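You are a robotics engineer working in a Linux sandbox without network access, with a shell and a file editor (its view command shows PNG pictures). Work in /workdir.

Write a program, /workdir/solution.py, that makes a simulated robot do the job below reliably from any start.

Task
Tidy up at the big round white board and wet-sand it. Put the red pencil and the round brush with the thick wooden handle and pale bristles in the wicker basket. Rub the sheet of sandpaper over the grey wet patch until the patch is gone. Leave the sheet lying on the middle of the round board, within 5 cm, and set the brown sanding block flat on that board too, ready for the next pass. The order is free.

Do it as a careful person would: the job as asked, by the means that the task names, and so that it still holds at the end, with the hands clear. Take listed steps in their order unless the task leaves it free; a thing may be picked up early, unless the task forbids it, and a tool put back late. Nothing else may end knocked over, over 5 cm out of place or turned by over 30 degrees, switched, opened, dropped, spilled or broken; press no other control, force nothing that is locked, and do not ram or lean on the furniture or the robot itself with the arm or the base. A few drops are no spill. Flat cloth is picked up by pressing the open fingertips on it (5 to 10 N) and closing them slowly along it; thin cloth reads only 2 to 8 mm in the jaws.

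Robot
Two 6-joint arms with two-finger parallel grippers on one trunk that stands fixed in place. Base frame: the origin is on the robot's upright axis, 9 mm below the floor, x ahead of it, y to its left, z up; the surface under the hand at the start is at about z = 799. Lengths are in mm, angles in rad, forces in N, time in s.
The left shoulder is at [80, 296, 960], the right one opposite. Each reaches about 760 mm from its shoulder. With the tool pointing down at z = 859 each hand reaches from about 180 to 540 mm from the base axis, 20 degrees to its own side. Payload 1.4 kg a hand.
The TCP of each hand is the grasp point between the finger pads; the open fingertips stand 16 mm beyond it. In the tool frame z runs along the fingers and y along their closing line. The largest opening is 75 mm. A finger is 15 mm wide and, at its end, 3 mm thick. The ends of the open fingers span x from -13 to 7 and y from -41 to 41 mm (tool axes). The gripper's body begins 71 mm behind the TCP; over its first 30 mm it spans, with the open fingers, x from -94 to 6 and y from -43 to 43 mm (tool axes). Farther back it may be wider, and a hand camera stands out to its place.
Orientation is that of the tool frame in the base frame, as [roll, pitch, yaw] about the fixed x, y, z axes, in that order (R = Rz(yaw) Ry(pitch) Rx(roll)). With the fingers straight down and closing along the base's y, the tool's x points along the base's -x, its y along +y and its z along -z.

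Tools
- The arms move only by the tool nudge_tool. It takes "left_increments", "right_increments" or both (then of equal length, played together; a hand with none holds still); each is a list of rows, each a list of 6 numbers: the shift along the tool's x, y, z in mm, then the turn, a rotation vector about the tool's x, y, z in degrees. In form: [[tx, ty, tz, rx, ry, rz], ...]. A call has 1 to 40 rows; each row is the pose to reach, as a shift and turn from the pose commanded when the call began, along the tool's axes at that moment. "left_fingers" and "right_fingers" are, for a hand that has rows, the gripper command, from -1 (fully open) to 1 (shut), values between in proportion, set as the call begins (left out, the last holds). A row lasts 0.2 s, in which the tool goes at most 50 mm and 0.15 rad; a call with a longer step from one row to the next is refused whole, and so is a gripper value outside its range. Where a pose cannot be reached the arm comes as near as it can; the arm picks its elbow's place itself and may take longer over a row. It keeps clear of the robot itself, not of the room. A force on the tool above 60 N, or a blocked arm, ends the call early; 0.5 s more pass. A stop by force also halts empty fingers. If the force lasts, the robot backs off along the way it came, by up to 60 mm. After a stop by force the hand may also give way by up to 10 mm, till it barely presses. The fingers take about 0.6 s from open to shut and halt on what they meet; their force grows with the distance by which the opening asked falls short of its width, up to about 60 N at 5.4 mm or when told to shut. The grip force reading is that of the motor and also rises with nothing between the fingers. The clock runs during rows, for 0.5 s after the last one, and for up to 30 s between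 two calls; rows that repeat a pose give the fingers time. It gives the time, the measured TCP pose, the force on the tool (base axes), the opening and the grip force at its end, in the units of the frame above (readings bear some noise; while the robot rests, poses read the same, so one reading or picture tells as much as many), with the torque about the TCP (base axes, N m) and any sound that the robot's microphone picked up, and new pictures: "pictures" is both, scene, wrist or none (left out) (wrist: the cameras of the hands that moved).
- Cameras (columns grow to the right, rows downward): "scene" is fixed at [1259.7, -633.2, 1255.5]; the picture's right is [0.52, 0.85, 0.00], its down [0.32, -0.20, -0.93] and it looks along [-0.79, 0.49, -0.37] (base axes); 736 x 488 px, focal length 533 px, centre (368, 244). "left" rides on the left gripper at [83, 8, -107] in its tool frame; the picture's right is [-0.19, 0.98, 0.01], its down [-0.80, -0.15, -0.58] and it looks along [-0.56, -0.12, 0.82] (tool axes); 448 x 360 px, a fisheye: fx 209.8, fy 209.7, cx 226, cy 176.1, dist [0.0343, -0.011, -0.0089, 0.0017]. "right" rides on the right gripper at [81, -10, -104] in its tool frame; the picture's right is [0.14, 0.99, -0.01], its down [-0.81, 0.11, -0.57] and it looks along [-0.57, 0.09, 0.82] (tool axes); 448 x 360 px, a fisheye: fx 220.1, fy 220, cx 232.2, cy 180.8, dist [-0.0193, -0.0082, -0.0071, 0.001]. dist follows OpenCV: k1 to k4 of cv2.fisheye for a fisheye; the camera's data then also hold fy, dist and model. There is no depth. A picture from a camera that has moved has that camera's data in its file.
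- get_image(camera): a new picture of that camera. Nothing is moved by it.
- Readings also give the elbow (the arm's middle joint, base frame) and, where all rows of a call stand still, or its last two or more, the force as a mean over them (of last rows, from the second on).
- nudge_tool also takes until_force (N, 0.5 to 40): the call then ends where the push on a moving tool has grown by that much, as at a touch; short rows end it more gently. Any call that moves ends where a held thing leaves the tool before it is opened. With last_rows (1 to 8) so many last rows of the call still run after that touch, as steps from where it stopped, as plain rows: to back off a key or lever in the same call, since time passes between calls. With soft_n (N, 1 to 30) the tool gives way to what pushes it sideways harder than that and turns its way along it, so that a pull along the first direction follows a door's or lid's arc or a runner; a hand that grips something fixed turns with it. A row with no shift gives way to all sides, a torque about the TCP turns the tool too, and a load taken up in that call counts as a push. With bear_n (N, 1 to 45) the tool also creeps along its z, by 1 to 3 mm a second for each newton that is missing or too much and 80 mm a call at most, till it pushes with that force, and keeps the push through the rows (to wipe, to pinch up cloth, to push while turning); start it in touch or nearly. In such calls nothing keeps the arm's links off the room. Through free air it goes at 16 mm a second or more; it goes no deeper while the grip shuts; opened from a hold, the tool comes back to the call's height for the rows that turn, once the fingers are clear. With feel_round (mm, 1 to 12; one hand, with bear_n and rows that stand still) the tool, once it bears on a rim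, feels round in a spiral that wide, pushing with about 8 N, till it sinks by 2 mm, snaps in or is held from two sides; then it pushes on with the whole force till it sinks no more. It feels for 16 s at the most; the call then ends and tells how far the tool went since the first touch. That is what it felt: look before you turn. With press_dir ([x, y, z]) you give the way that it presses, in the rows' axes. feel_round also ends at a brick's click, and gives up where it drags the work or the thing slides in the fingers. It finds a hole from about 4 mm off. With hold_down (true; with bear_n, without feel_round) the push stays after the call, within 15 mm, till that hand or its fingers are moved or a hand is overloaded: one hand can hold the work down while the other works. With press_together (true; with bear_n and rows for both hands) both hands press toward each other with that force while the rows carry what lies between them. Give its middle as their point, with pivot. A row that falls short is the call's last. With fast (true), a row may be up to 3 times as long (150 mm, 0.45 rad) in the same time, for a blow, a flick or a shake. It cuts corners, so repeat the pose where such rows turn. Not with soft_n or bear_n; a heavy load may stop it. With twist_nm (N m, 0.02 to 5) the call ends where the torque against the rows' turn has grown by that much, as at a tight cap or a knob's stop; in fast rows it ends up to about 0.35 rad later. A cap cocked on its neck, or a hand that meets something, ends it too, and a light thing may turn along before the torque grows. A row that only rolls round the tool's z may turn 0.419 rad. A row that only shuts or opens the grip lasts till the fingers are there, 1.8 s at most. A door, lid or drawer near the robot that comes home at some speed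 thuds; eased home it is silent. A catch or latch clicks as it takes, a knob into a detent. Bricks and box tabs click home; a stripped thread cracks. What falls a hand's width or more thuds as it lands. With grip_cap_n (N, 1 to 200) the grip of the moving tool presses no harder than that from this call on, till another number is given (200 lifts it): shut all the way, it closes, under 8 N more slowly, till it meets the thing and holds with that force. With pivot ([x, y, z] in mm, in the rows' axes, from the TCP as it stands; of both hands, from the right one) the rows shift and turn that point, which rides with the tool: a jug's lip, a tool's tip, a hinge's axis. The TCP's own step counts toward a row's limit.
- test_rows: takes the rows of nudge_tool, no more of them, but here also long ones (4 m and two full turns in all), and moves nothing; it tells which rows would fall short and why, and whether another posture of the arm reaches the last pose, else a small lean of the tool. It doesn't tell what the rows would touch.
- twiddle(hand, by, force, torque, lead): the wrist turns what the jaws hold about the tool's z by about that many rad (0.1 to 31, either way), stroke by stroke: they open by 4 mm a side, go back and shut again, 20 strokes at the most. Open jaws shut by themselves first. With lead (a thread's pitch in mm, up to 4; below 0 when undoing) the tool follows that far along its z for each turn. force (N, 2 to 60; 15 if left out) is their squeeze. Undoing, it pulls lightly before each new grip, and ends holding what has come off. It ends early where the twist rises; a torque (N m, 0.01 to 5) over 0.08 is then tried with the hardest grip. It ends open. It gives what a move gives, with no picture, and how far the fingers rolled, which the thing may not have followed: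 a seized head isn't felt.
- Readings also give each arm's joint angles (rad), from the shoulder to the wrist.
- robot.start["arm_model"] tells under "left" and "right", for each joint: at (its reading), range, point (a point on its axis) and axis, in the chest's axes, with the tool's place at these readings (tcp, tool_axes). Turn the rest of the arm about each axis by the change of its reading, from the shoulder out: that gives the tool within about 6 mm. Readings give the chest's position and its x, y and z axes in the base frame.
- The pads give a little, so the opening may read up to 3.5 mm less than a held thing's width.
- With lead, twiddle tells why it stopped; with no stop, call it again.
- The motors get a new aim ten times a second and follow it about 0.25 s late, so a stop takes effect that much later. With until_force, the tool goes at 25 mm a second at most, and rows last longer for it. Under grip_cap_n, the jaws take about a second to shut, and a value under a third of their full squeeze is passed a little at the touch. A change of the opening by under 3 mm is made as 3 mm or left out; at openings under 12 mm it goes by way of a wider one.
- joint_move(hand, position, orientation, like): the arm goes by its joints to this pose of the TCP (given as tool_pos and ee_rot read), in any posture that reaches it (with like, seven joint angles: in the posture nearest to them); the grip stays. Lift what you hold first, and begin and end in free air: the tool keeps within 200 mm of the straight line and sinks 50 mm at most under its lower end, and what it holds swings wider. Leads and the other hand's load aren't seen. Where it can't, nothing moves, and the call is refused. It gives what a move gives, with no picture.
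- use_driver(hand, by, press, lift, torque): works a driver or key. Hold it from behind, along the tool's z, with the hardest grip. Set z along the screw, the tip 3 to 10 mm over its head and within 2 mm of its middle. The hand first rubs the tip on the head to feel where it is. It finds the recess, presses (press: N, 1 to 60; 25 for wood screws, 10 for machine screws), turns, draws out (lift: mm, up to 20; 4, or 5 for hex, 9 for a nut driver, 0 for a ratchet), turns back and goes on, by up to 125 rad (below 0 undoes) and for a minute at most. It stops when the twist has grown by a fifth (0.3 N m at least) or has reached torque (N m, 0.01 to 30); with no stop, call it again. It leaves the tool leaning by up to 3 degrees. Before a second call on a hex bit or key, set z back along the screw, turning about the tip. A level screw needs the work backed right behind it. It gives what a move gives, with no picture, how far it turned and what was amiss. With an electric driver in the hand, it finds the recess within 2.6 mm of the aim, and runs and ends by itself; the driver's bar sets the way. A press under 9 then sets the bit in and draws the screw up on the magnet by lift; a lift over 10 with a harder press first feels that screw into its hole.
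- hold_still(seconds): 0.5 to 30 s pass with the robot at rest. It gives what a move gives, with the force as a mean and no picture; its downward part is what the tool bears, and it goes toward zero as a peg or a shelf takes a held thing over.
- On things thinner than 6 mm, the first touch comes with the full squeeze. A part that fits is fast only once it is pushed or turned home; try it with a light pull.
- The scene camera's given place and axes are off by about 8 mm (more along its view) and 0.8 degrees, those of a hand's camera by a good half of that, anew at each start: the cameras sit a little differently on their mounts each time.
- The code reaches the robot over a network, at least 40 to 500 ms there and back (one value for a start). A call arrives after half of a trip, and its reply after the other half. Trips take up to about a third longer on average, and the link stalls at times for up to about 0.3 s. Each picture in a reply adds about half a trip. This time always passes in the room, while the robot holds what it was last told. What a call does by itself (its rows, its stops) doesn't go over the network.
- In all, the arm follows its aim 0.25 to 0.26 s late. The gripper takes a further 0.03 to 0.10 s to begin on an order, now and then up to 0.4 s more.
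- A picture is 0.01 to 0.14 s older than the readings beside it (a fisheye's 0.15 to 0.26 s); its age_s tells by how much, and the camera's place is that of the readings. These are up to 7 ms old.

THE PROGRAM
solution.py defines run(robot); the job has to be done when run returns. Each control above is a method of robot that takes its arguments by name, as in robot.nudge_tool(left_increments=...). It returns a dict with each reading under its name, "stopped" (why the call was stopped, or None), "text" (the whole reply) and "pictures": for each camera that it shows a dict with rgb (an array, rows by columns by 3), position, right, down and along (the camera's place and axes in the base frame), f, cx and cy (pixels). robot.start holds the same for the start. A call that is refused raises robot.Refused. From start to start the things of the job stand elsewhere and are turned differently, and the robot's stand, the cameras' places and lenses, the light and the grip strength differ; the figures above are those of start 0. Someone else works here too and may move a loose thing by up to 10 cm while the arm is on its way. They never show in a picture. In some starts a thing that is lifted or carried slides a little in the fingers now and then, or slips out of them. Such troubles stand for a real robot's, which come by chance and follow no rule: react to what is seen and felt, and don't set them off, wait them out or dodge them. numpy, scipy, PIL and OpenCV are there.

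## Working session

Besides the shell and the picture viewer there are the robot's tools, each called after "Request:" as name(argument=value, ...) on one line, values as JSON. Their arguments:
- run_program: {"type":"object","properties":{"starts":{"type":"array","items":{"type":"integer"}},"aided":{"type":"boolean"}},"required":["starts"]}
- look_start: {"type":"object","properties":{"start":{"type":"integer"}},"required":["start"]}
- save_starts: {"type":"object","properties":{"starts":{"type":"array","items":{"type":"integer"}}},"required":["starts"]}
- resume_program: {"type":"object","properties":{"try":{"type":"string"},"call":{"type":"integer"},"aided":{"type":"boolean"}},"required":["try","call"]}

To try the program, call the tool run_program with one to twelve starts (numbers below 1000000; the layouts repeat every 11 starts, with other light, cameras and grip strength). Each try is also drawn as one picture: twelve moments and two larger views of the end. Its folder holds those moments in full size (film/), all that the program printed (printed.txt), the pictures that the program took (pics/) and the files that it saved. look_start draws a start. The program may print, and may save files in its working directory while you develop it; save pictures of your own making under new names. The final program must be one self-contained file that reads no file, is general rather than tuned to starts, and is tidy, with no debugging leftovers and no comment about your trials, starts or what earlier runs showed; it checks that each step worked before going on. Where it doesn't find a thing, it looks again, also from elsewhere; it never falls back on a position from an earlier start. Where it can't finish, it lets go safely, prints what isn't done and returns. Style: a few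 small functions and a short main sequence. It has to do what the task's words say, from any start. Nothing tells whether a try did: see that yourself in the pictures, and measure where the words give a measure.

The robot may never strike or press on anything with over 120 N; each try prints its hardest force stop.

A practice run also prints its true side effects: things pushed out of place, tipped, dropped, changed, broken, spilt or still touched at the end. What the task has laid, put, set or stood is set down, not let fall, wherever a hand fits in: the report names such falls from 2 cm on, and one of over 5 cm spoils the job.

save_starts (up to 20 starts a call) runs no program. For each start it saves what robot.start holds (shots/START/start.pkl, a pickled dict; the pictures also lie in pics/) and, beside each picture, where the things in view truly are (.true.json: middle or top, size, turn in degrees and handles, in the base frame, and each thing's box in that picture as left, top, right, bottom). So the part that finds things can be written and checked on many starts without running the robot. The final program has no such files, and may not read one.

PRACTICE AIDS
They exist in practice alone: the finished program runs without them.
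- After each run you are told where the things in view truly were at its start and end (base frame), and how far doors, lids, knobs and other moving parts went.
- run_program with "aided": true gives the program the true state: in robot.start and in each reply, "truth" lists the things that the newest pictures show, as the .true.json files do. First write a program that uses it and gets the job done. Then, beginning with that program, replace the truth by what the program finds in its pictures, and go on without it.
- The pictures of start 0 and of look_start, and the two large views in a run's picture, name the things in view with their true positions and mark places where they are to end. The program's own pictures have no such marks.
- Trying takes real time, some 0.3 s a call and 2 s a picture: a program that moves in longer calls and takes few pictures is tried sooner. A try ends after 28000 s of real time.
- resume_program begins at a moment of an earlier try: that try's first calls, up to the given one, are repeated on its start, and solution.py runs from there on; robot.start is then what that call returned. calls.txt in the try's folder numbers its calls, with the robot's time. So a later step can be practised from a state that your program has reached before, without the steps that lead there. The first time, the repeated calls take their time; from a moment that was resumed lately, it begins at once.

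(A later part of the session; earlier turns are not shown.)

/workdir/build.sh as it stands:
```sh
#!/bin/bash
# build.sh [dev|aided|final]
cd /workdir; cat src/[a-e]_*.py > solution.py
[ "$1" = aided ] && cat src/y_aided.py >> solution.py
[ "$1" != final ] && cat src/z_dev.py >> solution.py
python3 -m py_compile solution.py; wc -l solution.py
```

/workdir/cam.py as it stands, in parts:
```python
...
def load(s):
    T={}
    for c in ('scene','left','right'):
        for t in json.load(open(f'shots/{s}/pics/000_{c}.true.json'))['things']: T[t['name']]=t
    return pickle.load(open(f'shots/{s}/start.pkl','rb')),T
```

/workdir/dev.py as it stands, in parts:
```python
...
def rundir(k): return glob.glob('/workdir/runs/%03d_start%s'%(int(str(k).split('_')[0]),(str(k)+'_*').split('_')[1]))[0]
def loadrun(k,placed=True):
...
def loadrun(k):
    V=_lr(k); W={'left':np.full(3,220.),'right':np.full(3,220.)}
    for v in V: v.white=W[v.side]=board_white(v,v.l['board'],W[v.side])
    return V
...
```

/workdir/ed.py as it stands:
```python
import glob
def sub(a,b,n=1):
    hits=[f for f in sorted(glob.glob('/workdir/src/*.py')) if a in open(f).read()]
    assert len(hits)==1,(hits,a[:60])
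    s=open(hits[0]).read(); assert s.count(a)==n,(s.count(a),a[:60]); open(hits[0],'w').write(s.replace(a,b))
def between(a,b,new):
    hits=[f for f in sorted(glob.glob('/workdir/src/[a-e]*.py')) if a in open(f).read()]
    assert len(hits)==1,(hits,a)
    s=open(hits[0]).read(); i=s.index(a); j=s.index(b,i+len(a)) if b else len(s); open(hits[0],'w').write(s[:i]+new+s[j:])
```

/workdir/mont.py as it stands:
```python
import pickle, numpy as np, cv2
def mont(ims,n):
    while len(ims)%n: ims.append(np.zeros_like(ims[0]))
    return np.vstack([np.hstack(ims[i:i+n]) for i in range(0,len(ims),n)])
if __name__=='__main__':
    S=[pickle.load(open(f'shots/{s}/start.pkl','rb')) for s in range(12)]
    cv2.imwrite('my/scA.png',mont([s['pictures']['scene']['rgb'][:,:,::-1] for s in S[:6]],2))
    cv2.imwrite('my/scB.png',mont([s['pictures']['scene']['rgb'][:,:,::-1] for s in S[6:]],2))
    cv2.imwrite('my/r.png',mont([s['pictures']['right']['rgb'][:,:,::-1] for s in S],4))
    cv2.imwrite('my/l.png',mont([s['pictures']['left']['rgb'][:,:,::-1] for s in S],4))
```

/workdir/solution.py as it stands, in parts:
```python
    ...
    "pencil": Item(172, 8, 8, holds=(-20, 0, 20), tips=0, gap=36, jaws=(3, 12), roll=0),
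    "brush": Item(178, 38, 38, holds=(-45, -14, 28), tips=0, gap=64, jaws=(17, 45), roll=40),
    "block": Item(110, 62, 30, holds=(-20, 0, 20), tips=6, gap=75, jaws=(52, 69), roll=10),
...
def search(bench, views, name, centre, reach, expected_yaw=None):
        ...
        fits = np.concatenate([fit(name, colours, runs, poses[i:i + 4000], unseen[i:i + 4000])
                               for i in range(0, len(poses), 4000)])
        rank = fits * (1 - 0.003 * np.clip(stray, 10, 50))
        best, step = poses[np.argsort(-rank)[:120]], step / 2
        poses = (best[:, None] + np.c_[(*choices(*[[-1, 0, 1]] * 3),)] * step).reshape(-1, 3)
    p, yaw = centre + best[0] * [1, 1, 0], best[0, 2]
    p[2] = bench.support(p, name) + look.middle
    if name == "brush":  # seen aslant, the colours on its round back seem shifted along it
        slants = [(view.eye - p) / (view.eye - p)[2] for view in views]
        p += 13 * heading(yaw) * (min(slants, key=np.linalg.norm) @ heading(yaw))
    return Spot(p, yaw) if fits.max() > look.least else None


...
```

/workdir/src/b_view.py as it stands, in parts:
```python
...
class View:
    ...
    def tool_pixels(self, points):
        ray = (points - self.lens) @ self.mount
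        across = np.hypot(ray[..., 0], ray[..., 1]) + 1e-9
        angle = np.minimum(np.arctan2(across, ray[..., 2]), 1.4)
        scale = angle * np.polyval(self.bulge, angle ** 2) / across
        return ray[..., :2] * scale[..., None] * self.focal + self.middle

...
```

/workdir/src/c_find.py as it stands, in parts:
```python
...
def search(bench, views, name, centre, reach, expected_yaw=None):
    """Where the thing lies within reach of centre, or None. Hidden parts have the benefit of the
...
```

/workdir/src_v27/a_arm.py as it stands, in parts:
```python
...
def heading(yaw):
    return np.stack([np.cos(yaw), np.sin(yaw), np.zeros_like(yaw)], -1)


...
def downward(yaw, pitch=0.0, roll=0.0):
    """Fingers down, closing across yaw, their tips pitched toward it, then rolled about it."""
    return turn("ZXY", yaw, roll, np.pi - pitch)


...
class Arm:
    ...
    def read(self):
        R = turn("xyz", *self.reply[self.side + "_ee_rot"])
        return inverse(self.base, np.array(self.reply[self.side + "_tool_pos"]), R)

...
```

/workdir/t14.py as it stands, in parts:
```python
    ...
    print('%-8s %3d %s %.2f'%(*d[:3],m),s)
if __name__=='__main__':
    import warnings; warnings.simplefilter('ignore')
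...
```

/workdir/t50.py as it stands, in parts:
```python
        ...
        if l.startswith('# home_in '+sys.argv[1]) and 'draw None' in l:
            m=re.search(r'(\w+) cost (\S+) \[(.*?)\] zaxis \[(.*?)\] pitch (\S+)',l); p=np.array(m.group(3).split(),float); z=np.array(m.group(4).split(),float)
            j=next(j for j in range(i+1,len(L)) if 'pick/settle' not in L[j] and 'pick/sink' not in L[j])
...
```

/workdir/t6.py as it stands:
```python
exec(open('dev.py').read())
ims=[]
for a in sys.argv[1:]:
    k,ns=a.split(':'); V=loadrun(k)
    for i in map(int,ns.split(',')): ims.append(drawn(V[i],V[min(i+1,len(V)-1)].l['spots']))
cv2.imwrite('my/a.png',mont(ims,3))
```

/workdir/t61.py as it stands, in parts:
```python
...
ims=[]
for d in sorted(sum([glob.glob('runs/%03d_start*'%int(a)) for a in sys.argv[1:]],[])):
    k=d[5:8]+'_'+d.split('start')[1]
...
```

View /workdir/my/a.png

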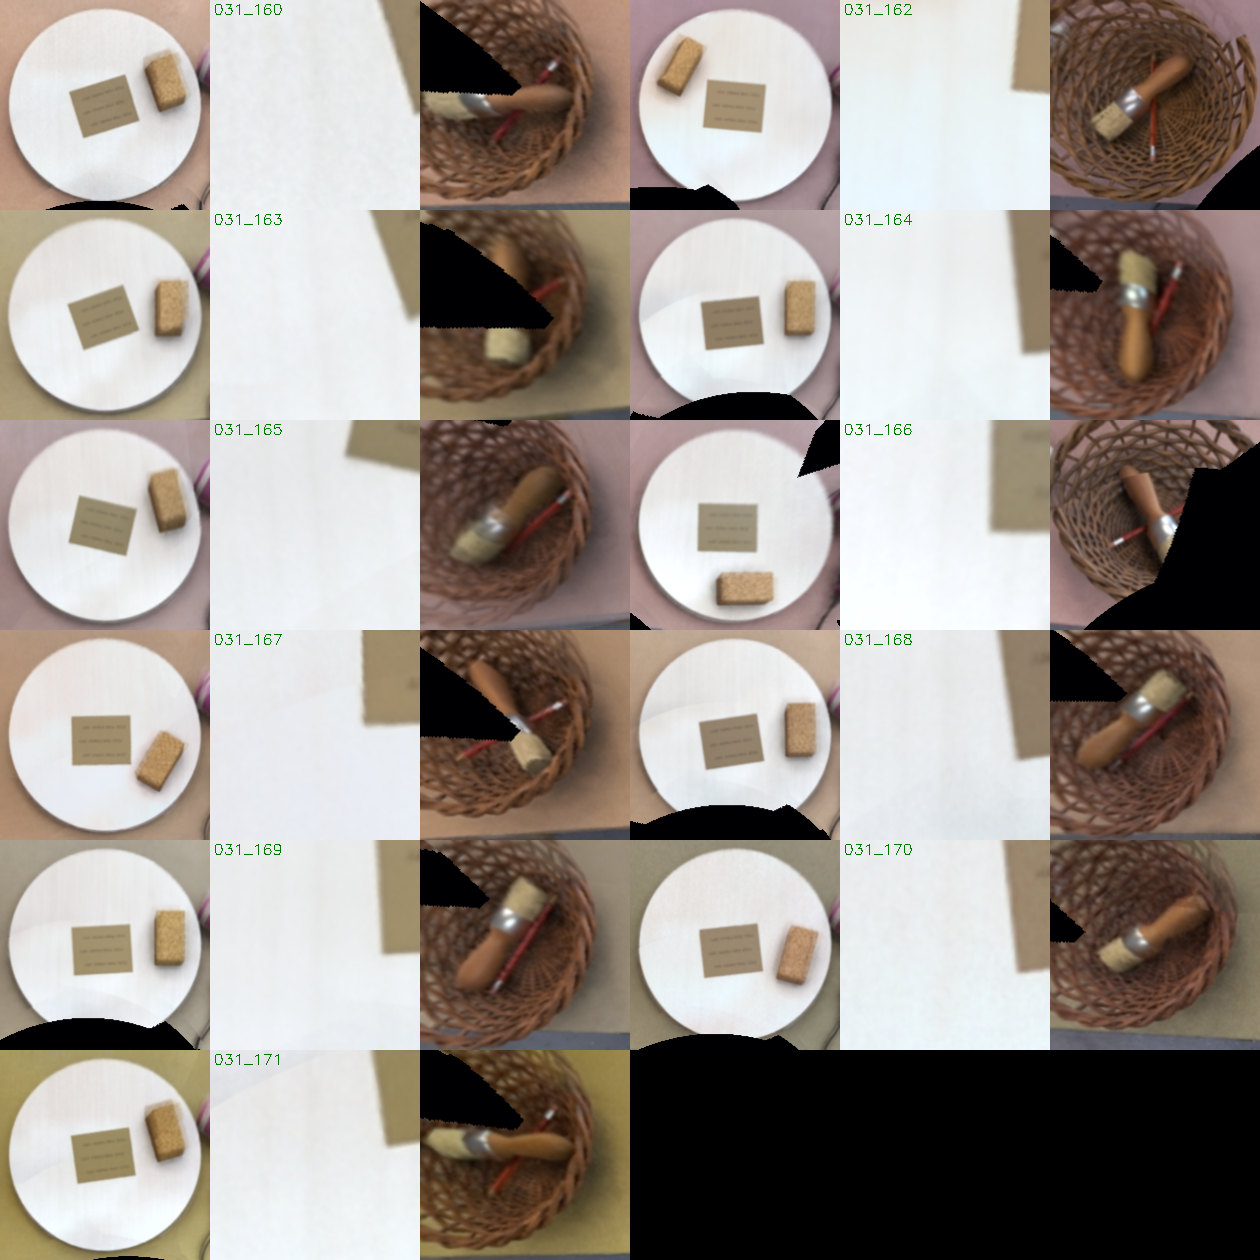

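```bash
cd /workdir && for s in 164 169 170; do echo $s; grep -E "search basket|# home_in" runs/031_start$s/out.txt | cut -c1-140; done; awk '/home_in pencil/{f=1} /work_sheet/{f=0} f' runs/031_start164/out.txt | grep -v fit_rim | sed 's/do_chores.carry.//' | cut -c1-150 | tail -78
```

```text
164
# search basket v2 reach 700 fit 0.78 [391.5 124.6 826.1] 5 from centre [-63.1 491.6]
# home_in pencil right cost 0.3 [ 465.9 -216.5  822.1] zaxis [  0.   0. -57.] pitch 0 draw None
# search basket v9 reach 140 fit 0.62 [396.8 128.4 826.1] -2 from centre [5.3 3.8]
# search basket v10 reach 140 fit 0.64 [394.9 127.8 826.1] 5 from centre [-1.9 -0.6]
# home_in brush right cost 107.3 [516.6  39.  831.1] zaxis [ -3.6  37.2 -43. ] pitch 40 draw [ 53.6 -45.    0. ]
# home_in brush right cost 12.7 [585.3  -4.9 800.6] zaxis [  8.9  32.5 -46. ] pitch 35 draw None
# search basket v17 reach 140 fit 0.65 [392.7 124.9 826.1] 5 from centre [-2.2 -2.8]
# search basket v18 reach 140 fit 0.65 [379.  124.3 826.1] 5 from centre [-13.8  -0.6]
# home_in block right cost 0.1 [317.7 -94.5 803.6] zaxis [  4.9  -1.  -56.8] pitch 5 draw None
# search basket v42 reach 700 fit 0.75 [361.  123.1 827.8] -1 from centre [-93.4 489.4]
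169
# search basket v2 reach 700 fit 0.74 [360.5 128.4 835.7] 5 from centre [-107.8  483.8]
# home_in pencil right cost 0.3 [ 497.2 -190.   831.7] zaxis [  0.  -0. -57.] pitch 0 draw None
# search basket v9 reach 140 fit 0.62 [354.2 124.1 835.7] 3 from centre [-6.2 -4.4]
# search basket v10 reach 140 fit 0.61 [349.5 127.5 835.7] 3 from centre [-4.7  3.4]
# home_in brush right cost 3.6 [564.9 -27.8 812. ] zaxis [ 21.2   4.1 -52.7] pitch 10 draw None
# search basket v13 reach 140 fit 0.61 [345.2 135.3 835.7] 3 from centre [-4.4  7.8]
# search basket v14 reach 140 fit 0.66 [346.4 130.9 835.7] 0 from centre [ 1.2 -4.4]
# home_in block right cost 1.1 [319.7 -78.9 815.8] zaxis [  5.5   4.3 -56.6] pitch 5 draw None
# search basket v40 reach 700 fit 0.78 [342.5 134.3 837. ] -1 from centre [-124.7  487.8]
170
# search basket v2 reach 700 fit 0.61 [424.6  76.7 838.2] 4 from centre [-63.8 464.4]
# home_in pencil right cost 0.3 [ 509.6 -243.   834.2] zaxis [  0.   0. -57.] pitch 0 draw None
# search basket v9 reach 140 fit 0.65 [416.7  73.9 838.2] -1 from centre [-7.8 -2.8]
# search basket v10 reach 140 fit 0.67 [416.4  80.5 838.2] 2 from centre [-0.3  6.6]
# home_in brush right cost 49.9 [621.7  32.9 814.3] zaxis [ 16.1  36.1 -41. ] pitch 40 draw None
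# search basket v16 reach 140 fit 0.56 [383.9  91.4 838.2] 0 from centre [-32.5  10.9]
# search basket v17 reach 140 fit 0.57 [382.1  92.  838.2] -1 from centre [-1.9  0.6]
# search basket v18 reach 140 fit 0.55 [387.1  86.1 838.2] -2 from centre [ 5.  -5.9]
# home_in block right cost 4.7 [ 341.5 -106.6  820.2] zaxis [  2.4   9.6 -56.1] pitch 0 draw None
# search basket v44 reach 700 fit 0.70 [401.7  79.9 840. ] 1 from centre [-86.9 469.1]
  r deliver/set_down/sink t73 [392.7 121.2 837.3] e [10.  -2.8  6.1] F [4.0, 2.6, 1.1] w 6.4 
  r deliver/set_down/sink t74 [392.1 122.7 835.9] e [11.1 -1.9  9.5] F [2.4, 0.5, 1.7] w 6.4 
  r deliver/set_down/sink t75 [392.  122.7 835.6] e [11.1 -1.7 14.2] F [5.9, 4.7, 5.6] w 6.4 
  r deliver/set_down/sink t76 [392.  122.7 835.5] e [11.2 -1.6 19.1] F [5.6, 5.8, 7.2] w 6.4 
  r deliver/set_down/let_go t77 [394.1 122.1 835.7] e [4.  1.1 4.4] F [-1.8, -2.0, 1.1] w 6.4 
  r deliver/set_down/let_go/grip t79 [394.1 122.1 835.8] e [4.  1.1 4.5] F [0.4, -0.5, 0.5] w 22.4 
  r deliver/set_down/let_go t81 [391.2 117.4 859.9] e [  0.9  -4.  -10.6] F [-0.5, -1.2, -3.2] w 22.4 
  r deliver/set_down/let_go/rise t83 [386.3 112.  940.6] e [  2.2  -1.6 -10.1] F [1.6, 2.8, -1.3] w 22.4 
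  r look/snap t84 [386.3 112.  940.5] e [  2.2  -1.6 -10.2] F [2.6, 4.2, -0.4] w 22.4 
# search basket v10 reach 140 fit 0.64 [394.9 127.8 826.1] 5 from centre [-1.9 -0.6]
# search pencil v10 reach 70 fit 0.79 [387.7 126.5 799.1] 151 from centre [-7.2 -1.2]
  r fetch/home_in/travel t89 [522.4 -88.6 921.7] e [-0.4 -1.  -6.7] F [6.8, 3.5, 1.4] w 64.0 
  r fetch/home_in/look/snap t90 [522.4 -88.6 921.6] e [-0.4 -1.  -6.8] F [6.4, 4.3, 1.4] w 64.0 
# search brush v11 reach 140 fit 0.70 [550.8 -35.9 800.1] 78 from centre [-8.5  4.3]
  r fetch/home_in t92 [535.  -78.4 864.2] e [-1.2  0.2  4.8] F [-9.2, -4.4, -1.3] w 64.0 
  r fetch/home_in/look/snap t93 [535.1 -78.4 863.9] e [-1.1  0.2  4.5] F [-6.6, -2.5, -1.1] w 64.0 
# search brush v12 reach 140 fit 0.47 [522.4  67.9 800.1] 92 from centre [-28.3 103.8]
  r fetch/home_in/travel t96 [537.6 -40.  939.1] e [-1.4  0.7 -7.1] F [1.9, 0.9, -0.3] w 64.0 
  r fetch/home_in/look/snap t98 [537.6 -40.  939.1] e [-1.4  0.7 -7.1] F [2.3, 1.8, 0.1] w 64.0 
# search brush v13 reach 140 fit 0.58 [511.7  75.9 800.1] 90 from centre [-10.8   8. ]
  r fetch/home_in t101 [519.    4.6 863.4] e [ 1.8 -0.6  4.7] F [-6.9, -2.6, 0.7] w 18.2 
  r fetch/home_in/look/snap t102 [519.    4.6 863.5] e [ 1.8 -0.6  4.8] F [-1.0, -1.0, 0.0] w 18.2 
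# search brush v14 reach 140 fit 0.51 [518.8 110.7 800.1] 84 from centre [ 7.1 34.8]
# home_in brush right cost 107.3 [516.6  39.  831.1] zaxis [ -3.6  37.2 -43. ] pitch 40 draw [ 53.6 -45.    0. ]
  r fetch/draw_out/settle t104 [521.2  37.6 857.1] e [ 0.8 -1.   3.8] F [-13.2, -7.0, -0.7] w 18.2 
  r fetch/draw_out/sink t105 [521.8  37.6 851.8] e [ 2.3 -1.4  3.5] F [2.5, 0.3, 1.2] w 18.2 
  r fetch/draw_out/sink t106 [518.7  39.5 847.1] e [ 0.7 -0.1  3.9] F [-11.8, -5.9, 0.0] w 18.2 
  r fetch/draw_out/sink t107 [519.2  39.6 844.5] e [1.8 0.3 6.1] F [7.9, 3.0, 1.8] w 18.2 
  r fetch/draw_out/sink t108 [519.9  40.5 842. ] e [3.6 1.6 8.4] F [-6.1, -3.4, 2.0] w 18.4 
  r fetch/draw_out/sink t109 [520.8  40.4 841.3] e [ 6.1  2.2 12.4] F [9.6, 3.1, 4.8] w 18.4 
  r fetch/draw_out/sink t110 [521.5  41.5 840.9] e [ 7.   3.4 16.9] F [11.6, 3.7, 4.8] w 18.6 
  r fetch/draw_out/drag t113 [576.9  -7.4 840.3] e [ 7.6  2.2 16. ] F [-11.5, -3.4, 2.2] w 18.4 
  r fetch/draw_out t115 [584.4  -8.2 887. ] e [ -3.6  -0.  -13. ] F [-9.7, -2.2, -2.9] w 18.2 
  r fetch/home_in/travel t118 [540.8   0.9 944. ] e [ 2.1  2.7 -5.8] F [6.7, 2.8, 0.6] w 64.2 
  r fetch/home_in/look/snap t119 [540.8   0.9 944. ] e [ 2.1  2.7 -5.8] F [6.3, 3.5, 1.7] w 64.2 
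# search brush v15 reach 140 fit 0.66 [587.1  25.2 800.1] 86 from centre [ 14.7 -40.5]
  r fetch/home_in t122 [571.2 -17.  868.1] e [-1.7  2.4  7.1] F [-10.4, -4.6, 0.4] w 64.2 
  r fetch/home_in/look/snap t123 [571.2 -16.9 868.2] e [-1.7  2.5  7.2] F [-5.0, -1.4, 0.6] w 64.2 
# search brush v16 reach 140 fit 0.63 [586.5  40.5 800.1] 89 from centre [-0.6 15.3]
# home_in brush right cost 12.7 [585.3  -4.9 800.6] zaxis [  8.9  32.5 -46. ] pitch 35 draw None
  r fetch/pick/settle t126 [576.1  -4.5 858.8] e [0.3 0.2 5.2] F [-14.7, -5.4, -1.0] w 64.2 
  r fetch/pick/sink t127 [577.3  -3.7 857.7] e [1.2 1.1 9. ] F [0.2, 0.9, 1.0] w 64.2 
  r fetch/pick/sink t128 [578.7  -3.7 853.5] e [2.6 1.2 9.7] F [-0.9, 0.9, 2.2] w 64.2 
  r fetch/pick/sink t129 [578.2  -4.1 848.2] e [2.4 1.2 9.5] F [0.5, 0.8, 1.8] w 64.2 
  r fetch/pick/sink t130 [578.2  -4.4 843.4] e [2.  1.1 9.6] F [0.9, 1.0, 0.7] w 64.2 
  r fetch/pick/sink t131 [578.4  -4.5 838.1] e [1.4 1.2 9.3] F [1.2, 0.7, 2.5] w 64.2 
  r fetch/pick/sink t132 [578.8  -3.9 832.1] e [0.8 1.9 8.3] F [-4.2, -1.5, 1.9] w 64.2 
  r fetch/pick/sink t133 [580.3  -4.5 827.4] e [1.1 1.6 8.7] F [0.8, 1.1, 2.0] w 64.2 
  r fetch/pick/sink t134 [581.4  -5.1 821.7] e [1.1 1.1 8. ] F [-2.3, 0.2, 0.9] w 64.2 
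  r fetch/pick/sink t135 [581.1  -5.3 820.5] e [-0.   0.8 11.9] F [-0.9, 0.6, 1.4] w 64.2 
  r fetch/pick/sink t136 [582.7  -4.7 820.1] e [ 1.7  1.6 16.3] F [0.0, 0.5, 3.7] w 64.2 
  r fetch/pick/grip t138 [582.1  -3.4 817. ] e [ 1.   2.9 13.2] F [-1.1, -0.3, 2.1] w 27.2 
  r fetch/pick t140 [573.2  -6.9 832.9] e [ -4.6  -2.4 -12. ] F [-2.7, -1.6, -3.1] w 27.2 
  r deliver/travel t146 [345.5 124.5 935.6] e [ -2.4  -0.4 -10.8] F [-1.4, -1.5, -1.7] w 27.2 
  r deliver/look/snap t147 [345.5 124.5 935.7] e [ -2.4  -0.4 -10.7] F [-0.5, -0.3, -1.1] w 27.2 
# search basket v17 reach 140 fit 0.65 [392.7 124.9 826.1] 5 from centre [-2.2 -2.8]
  r deliver/set_down t150 [350.6 126.7 867.8] e [2.9 2.2 0.7] F [0.6, 3.5, 1.7] w 27.0 
  r deliver/set_down/sink t151 [351.5 126.8 864.1] e [4.8 3.1 2. ] F [2.6, 3.7, 3.2] w 27.0 
  r deliver/set_down/sink t152 [349.9 123.6 856.9] e [ 4.6  0.7 -0.1] F [2.1, 2.6, 0.3] w 27.0 
  r deliver/set_down/sink t153 [350.2 124.  855.9] e [5.8 0.8 3.8] F [2.0, 2.7, 1.2] w 27.0 
  r deliver/set_down/sink t154 [350.9 125.2 853.6] e [7.5 1.8 6.2] F [2.2, -0.5, 1.4] w 27.0 
  r deliver/set_down/sink t156 [350.9 125.8 851.7] e [8.7 2.8 9.3] F [1.1, 0.8, 2.3] w 27.0 
  r deliver/set_down/sink t157 [350.8 126.1 848.6] e [ 8.6  3.1 11.1] F [1.6, -1.4, 2.7] w 27.0 
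  r deliver/set_down/sink t158 [351.  125.8 843.7] e [ 8.9  2.8 11.1] F [2.4, 1.7, 2.1] w 27.0 
  r deliver/set_down/sink t159 [350.3 125.5 839. ] e [ 9.4  2.9 11.4] F [0.8, 0.9, 2.6] w 27.0 
  r deliver/set_down/sink t160 [350.6 126.5 835.9] e [10.8  4.4 13.2] F [1.5, -0.7, 2.7] w 27.0 
  r deliver/set_down/sink t161 [351.7 128.8 834.6] e [12.   6.8 16.6] F [1.6, -0.1, 3.6] w 27.0 
  r deliver/set_down/sink t162 [353.  131.1 833.6] e [13.3  9.2 20.4] F [0.8, 1.5, 6.1] w 27.0 
  r deliver/set_down/sink t163 [354.8 134.3 831.7] e [15.3 12.4 23.1] F [1.2, -0.6, 3.2] w 27.0 
  r deliver/set_down/sink t164 [354.9 134.9 828. ] e [15.3 13.  24.4] F [1.7, -0.4, 4.8] w 26.9 
  r deliver/set_down/sink t165 [354.8 135.  827.6] e [15.3 13.2 29. ] F [1.5, 1.1, 7.0] w 26.9 
  r deliver/set_down/let_go t166 [356.2 135.  828.2] e [3.5 2.4 5. ] F [-1.9, -3.7, 2.1] w 26.9 
  r deliver/set_down/let_go/grip t168 [356.  135.1 827.8] e [3.3 2.4 4.5] F [-0.4, -1.0, 1.9] w 42.9 
  r deliver/set_down/let_go t170 [352.9 130.1 852. ] e [  0.   -2.9 -10.4] F [-3.1, -5.9, -2.3] w 42.9 
  r deliver/set_down/let_go/rise t172 [348.7 123.  932. ] e [  1.4  -1.7 -10.5] F [-0.8, 0.2, -2.5] w 42.9 
  r look/snap t173 [348.7 123.  931.9] e [  1.4  -1.7 -10.6] F [0.6, -0.7, -2.6] w 42.9 
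# search basket v18 reach 140 fit 0.65 [379.  124.3 826.1] 5 from centre [-13.8  -0.6]
# search brush v18 reach 70 fit 0.73 [387.  133.2 814.1] -1 from centre [8.  8.8]
```

```bash
cd /workdir && cat > t62.py <<'EOF'
exec(open('dev.py').read())
import re
def held(k):
    """view with the brush in hand, assumed centre and axis (toward bristles) in the tool frame"""
    V=loadrun(k); out=open(rundir(k)+'/out.txt').read().split('\n'); res=[]
    for i,v in enumerate(V):
        if 'deliver' in v.tag and 'home_in' in V[i-1].tag:
            j=[n for n,l in enumerate(out) if l.startswith('# search brush v%d '%(i-1))]
            if not j: continue
            j=j[0]; m=re.search(r'\[(.*?)\] (-?\d+) from',out[j]); sp=np.array(m[1].split(),float); yaw=np.radians(float(m[2]))
            pitch=np.radians(float(re.search(r'pitch (-?\d+)',out[j+1])[1]))
            g=[l for l in out[j:] if 'pick/grip' in l][0]; here=np.array(re.search(r'\[(.*?)\]',g)[1].split(),float)
            R=V[i-1].R; axis=downward(0.,pitch)[0]
            z=np.array(re.search(r'zaxis \[(.*?)\]',out[j+1])[1].split(),float)/57
            fl=0 if R[:,0]@heading(yaw)<0 else np.pi
            roll=np.arctan2(z@heading(yaw+fl+np.pi/2),-z[2]); R=downward(yaw+fl,pitch,roll)
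            res.append((v,(sp-here)@R*[1,0,1],axis*(1 if fl==0 else -1),pitch))
    return res
if __name__=='__main__':
    ims=[]
    for d in sorted(sum([glob.glob('runs/%03d_start*'%int(a)) for a in sys.argv[1:]],[])):
        k=d[5:8]+'_'+d.split('start')[1]
        for v,c,ax,pitch in held(k):
            im=v.rgb[:,:,::-1].astype('uint8').copy(); up=downward(0.,pitch)[2]
            for s,col in ((-89,(0,0,255)),(8,(0,255,0)),(40,(0,255,0)),(89,(255,0,0))):
                u=v.tool_pixels(c+ax*s+up*(19 if abs(s)<80 else 5)); cv2.circle(im,(int(u[0]),int(u[1])),3,col,-1)
            cv2.putText(im,f'{k} {-c@ax:.0f} p{pitch*57.3:.0f} w{v.opening:.0f}',(100,14),0,.5,(0,255,0),1); ims.append(im[:,95:355])
    cv2.imwrite('my/a.png',mont(ims,6))
EOF
python3 t62.py 31 30
```

```text
(no output)
```

View /workdir/my/a.png

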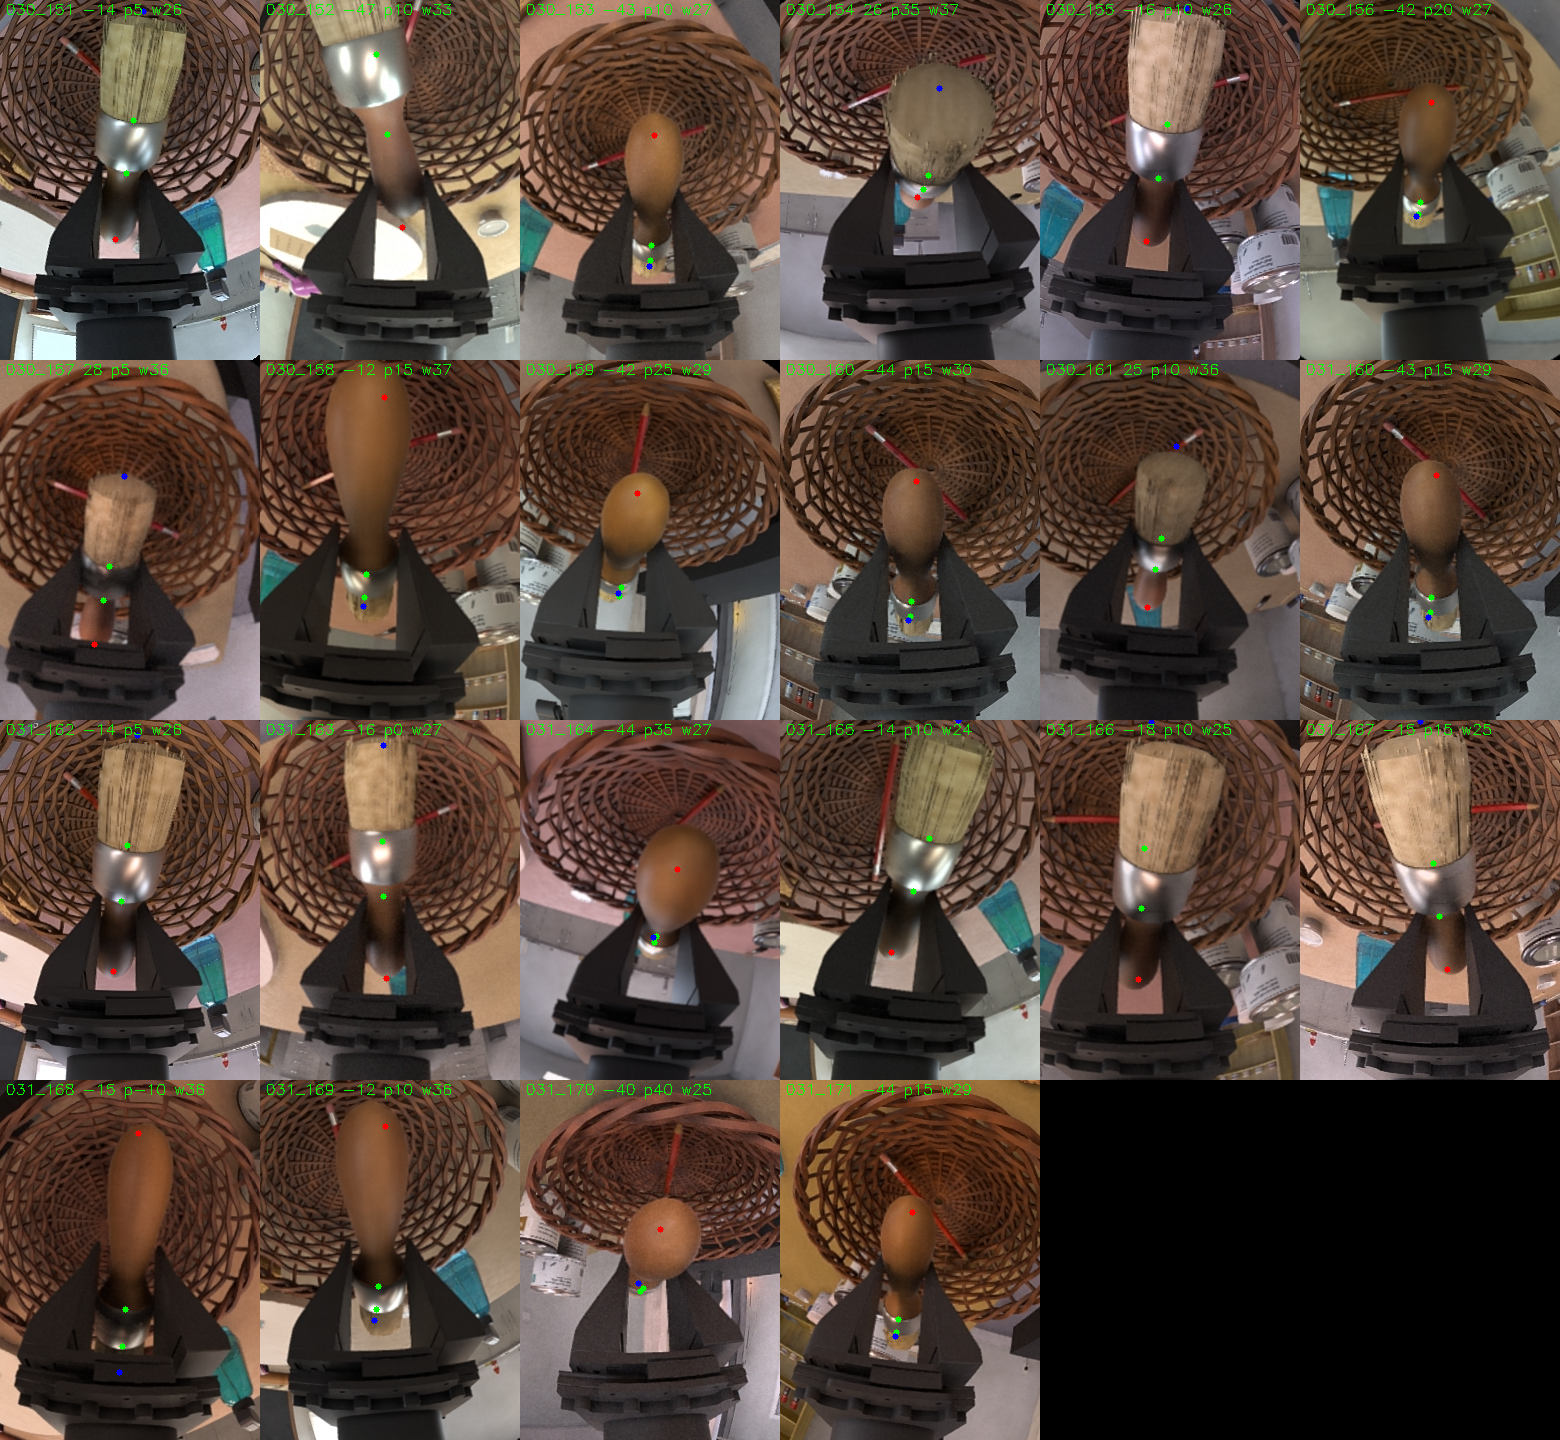

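```bash
cd /workdir && ls shots | head -30 | tr '\n' ' '; ls shots/1/pics; cat > t63.py <<'EOF'
exec(open('dev.py').read())
import re,json
T={}
for d in glob.glob('shots/*'):
    s=int(d.split('/')[1])%11
    for f in glob.glob(d+'/pics/*.true.json'):
        j=json.load(open(f)); j=j if isinstance(j,list) else j.get('things',j)
        for t in j: T.setdefault(s,{})[t['name']]=t
rows=[]
for d in sorted(sum([glob.glob('runs/%03d_start*'%int(a)) for a in sys.argv[1:]],[])):
    st=int(d.split('start')[1]); k=d[5:8]+'_%d'%st; V=loadrun(k); out=open(d+'/out.txt').read().split('\n')
    t=T[st%11]; tb=np.array(t['round wax brush']['middle']); tk=np.array(t['wicker basket']['middle']); tbo=np.array(t['round board']['middle'])
    kb=[np.array(re.search(r'\[(.*?)\]',l)[1].split(),float) for l in out if l.startswith('# search basket') and 'NONE' not in l][0]
    off=(V[8].l['board']-tbo+kb-tk)/2 if len(V)>8 else 0
    for l in out:
        m=re.match(r'# search brush v(\d+) reach 140 fit (\S+) \[(.*?)\] (-?\d+) from',l)
        if not m: continue
        v=V[int(m[1])]; p=np.array(m[3].split(),float); yaw=np.radians(float(m[4])); h=heading(yaw)
        dz=(v.eye-p)[2]; s=((v.eye-p)@h)/(dz-13); raw=p-13*h*s
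        e=raw-off-tb; al=e@h; ac=e@heading(yaw+np.pi/2)
        if abs(ac)<14 and abs(al)<50: rows.append((s,al,ac,float(m[2]),k,v.n))
rows.sort(); A=np.array([r[:3] for r in rows])
for lo,hi in zip([-9,-2.5,-2,-1.5,-1,-.5,0,.5,1,1.5,2,2.5],[-2.5,-2,-1.5,-1,-.5,0,.5,1,1.5,2,2.5,9]):
    m=(A[:,0]>=lo)&(A[:,0]<hi)
    if m.any(): print(lo,hi,m.sum(),'slant %.1f raw err %.1f sd %.1f  corrected %.1f'%(A[m,0].mean(),A[m,1].mean(),A[m,1].std(),(A[m,1]+13*A[m,0]).mean()))
EOF
python3 t63.py 20 21 29 30 31
```

```text
0 1 10 11 12 13 14 15 16 17 18 19 2 3 4 5 6 7 8 9 000_left.json
000_left.png
000_left.true.json
000_right.json
000_right.png
000_right.true.json
000_scene.json
000_scene.png
000_scene.true.jsonTraceback (most recent call last):
  File "/workdir/t63.py", line 12, in <module>
    t=T[st%11]; tb=np.array(t['round wax brush']['middle']); tk=np.array(t['wicker basket']['middle']); tbo=np.array(t['round board']['middle'])
                            ~~~~~~~~~~~~~~~~~~~~^^^^^^^^^^
KeyError: 'middle'
```

```bash
cd /workdir && python3 -c "
import json
j=json.load(open('shots/1/pics/000_scene.true.json'))
print(type(j), list(j)[:5] if isinstance(j,dict) else '')
j=j if isinstance(j,list) else j.get('things',j)
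print([t for t in j if 'brush' in t['name'] or 'basket' in t['name']])"
```

```text
<class 'dict'> ['time_s', 'things']
[{'name': 'wicker basket', 'centre': [423.0, -253.0, 839.0], 'size': [286.0, 279.0, 91.0], 'yaw': 89.0, 'tilt': 0, 'foot_top_z': [793.0, 884.0], 'box': [373, 237, 496, 307]}, {'name': 'round wax brush', 'centre': [523.0, -451.0, 812.0], 'size': [178.0, 38.0, 38.0], 'yaw': 164.0, 'tilt': 1, 'foot_top_z': [791.0, 833.0], 'box': [350, 288, 372, 337]}]
```

```bash
cd /workdir && sed -i "s/\['middle'\]/['centre']/g" t63.py && python3 t63.py 20 21 29 30 31
```

```text
-1.5 -1 20 slant -1.2 raw err 24.8 sd 7.7  corrected 9.2
-1 -0.5 24 slant -0.8 raw err 16.5 sd 5.7  corrected 6.7
-0.5 0 11 slant -0.3 raw err 10.1 sd 2.9  corrected 5.6
0 0.5 20 slant 0.4 raw err -1.6 sd 1.5  corrected 3.7
0.5 1 29 slant 0.6 raw err -3.7 sd 3.2  corrected 4.6
1 1.5 2 slant 1.1 raw err -8.9 sd 3.2  corrected 5.8
1.5 2 1 slant 1.6 raw err -27.7 sd 0.0  corrected -6.6
```

```bash
cd /workdir && cat >> t63.py <<'EOF'
print(np.polyfit(A[:,0],A[:,1],1), np.polyfit(A[:,0],A[:,1],3))
for r in rows[:24]+rows[-3:]: print('%.2f %.0f %.0f fit %.2f %s v%d'%r)
V=loadrun('31_164')
for n,p in ((12,[522.4,67.9,800]),(13,[511.7,75.9,800]),(14,[518.8,110.7,800]),(15,[587.1,25.2,800]),(16,[586.5,40.5,800])): e=V[n].eye-p; print(n,e,e[1]/e[2])
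EOF
python3 t63.py 20 21 29 30 31 | tail -33; python3 t6.py 31_164:12,13,14,15,16,18 31_170:13,14,15
```

```text
[-15.6   5.4] [ -1.5   0.9 -13.6   4.7]
-1.50 29 -3 fit 0.64 029_148 v12
-1.46 20 2 fit 0.59 021_115 v12
-1.45 27 -2 fit 0.67 030_159 v12
-1.42 48 7 fit 0.57 029_142 v13
-1.28 28 -1 fit 0.66 020_104 v12
-1.25 18 -8 fit 0.66 031_171 v12
-1.19 27 -6 fit 0.63 030_153 v12
-1.17 39 3 fit 0.61 029_142 v12
-1.16 20 -8 fit 0.62 031_160 v12
-1.15 20 -3 fit 0.68 029_148 v11
-1.15 17 0 fit 0.66 031_170 v11
-1.15 17 1 fit 0.61 021_115 v11
-1.14 18 -9 fit 0.59 030_160 v12
-1.13 30 0 fit 0.63 021_120 v21
-1.12 24 -13 fit 0.64 030_156 v11
-1.09 18 -4 fit 0.68 030_159 v11
-1.09 29 3 fit 0.58 020_109 v12
-1.08 25 -13 fit 0.66 020_112 v11
-1.03 23 -4 fit 0.64 021_120 v12
-1.03 21 -3 fit 0.69 020_104 v11
-0.98 28 -8 fit 0.63 021_114 v12
-0.92 15 -7 fit 0.69 031_171 v11
-0.91 25 -9 fit 0.67 031_169 v12
-0.89 17 -8 fit 0.63 031_160 v11
1.05 -6 4 fit 0.66 021_117 v12
1.22 -12 4 fit 0.62 030_154 v11
1.62 -28 2 fit 0.61 030_154 v12
12 [  -9.9 -248.4  154.5] -1.6075041226446647
13 [  35.3 -251.4  157.9] -1.5925019468419486
14 [  12.  -241.7   86.4] -2.7955049078331347
15 [ -58.  -156.5  180.8] -0.8657560378667194
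16 [ -25.1 -186.6  115.4] -1.6172898405596705
```

View /workdir/my/a.png

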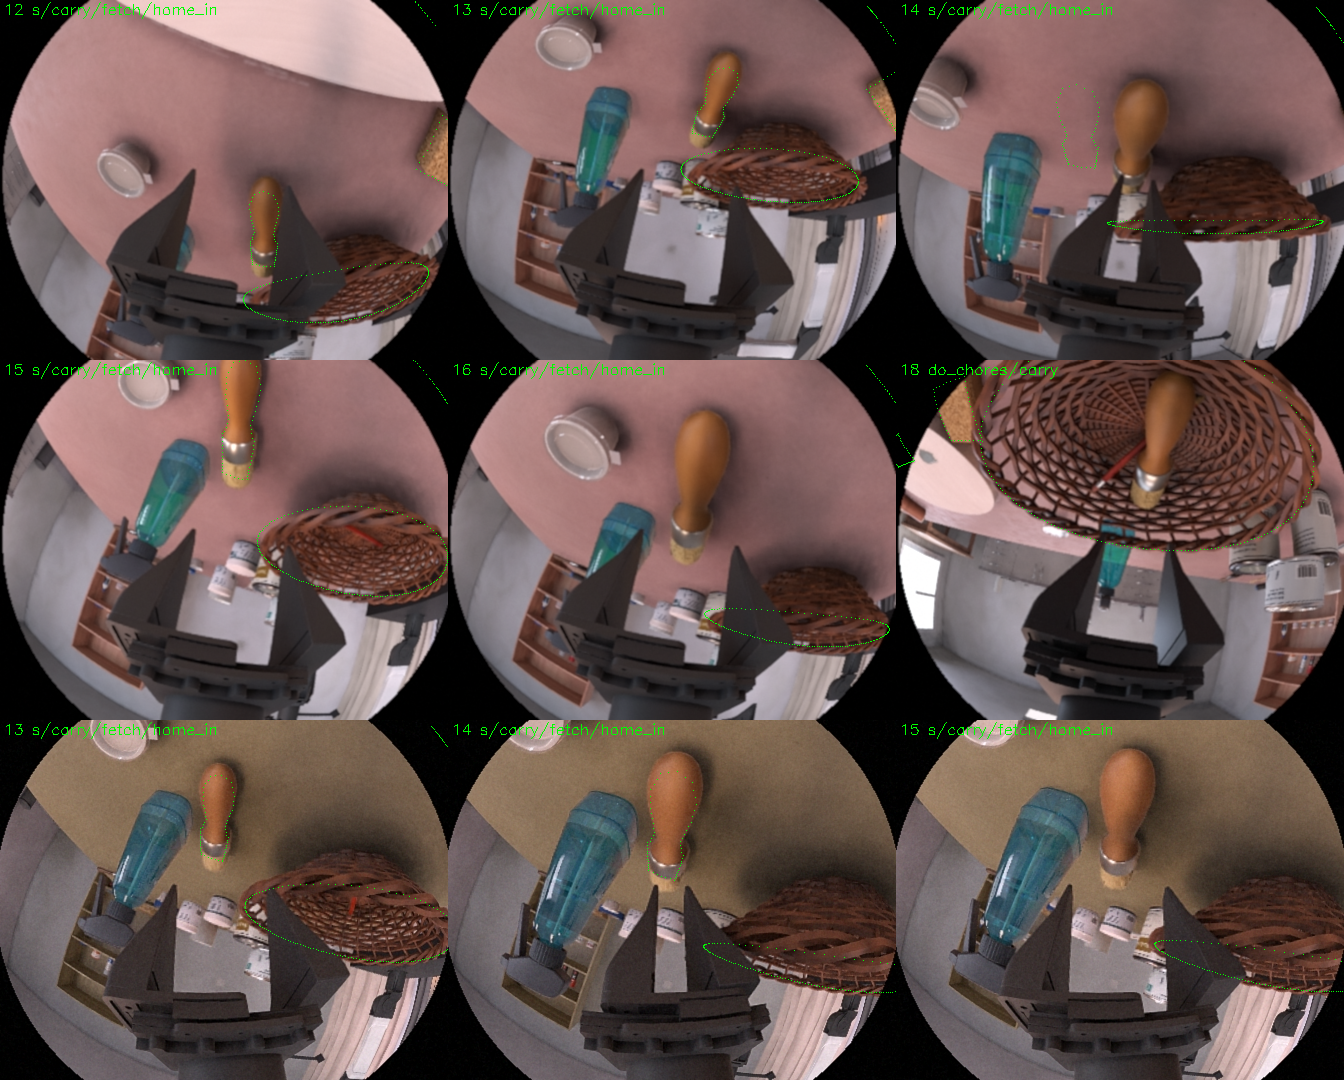

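```bash
cd /workdir && python3 - <<'EOF'
from ed import *
sub('''        slants = [(view.eye - p) / (view.eye - p)[2] for view in views]
        p += 13 * heading(yaw) * (min(slants, key=np.linalg.norm) @ heading(yaw))
''','''        slant = min(((view.eye - p) / (view.eye - p)[2] for view in views), key=np.linalg.norm)
        p += (16 * slant @ heading(yaw) - 5) * heading(yaw)
''')
sub("holds=(-45, -14, 28)","holds=(-41, -8, 30)")
EOF
bash build.sh dev; cp solution.py sol_v32.py
```

```text
1222 solution.py
```

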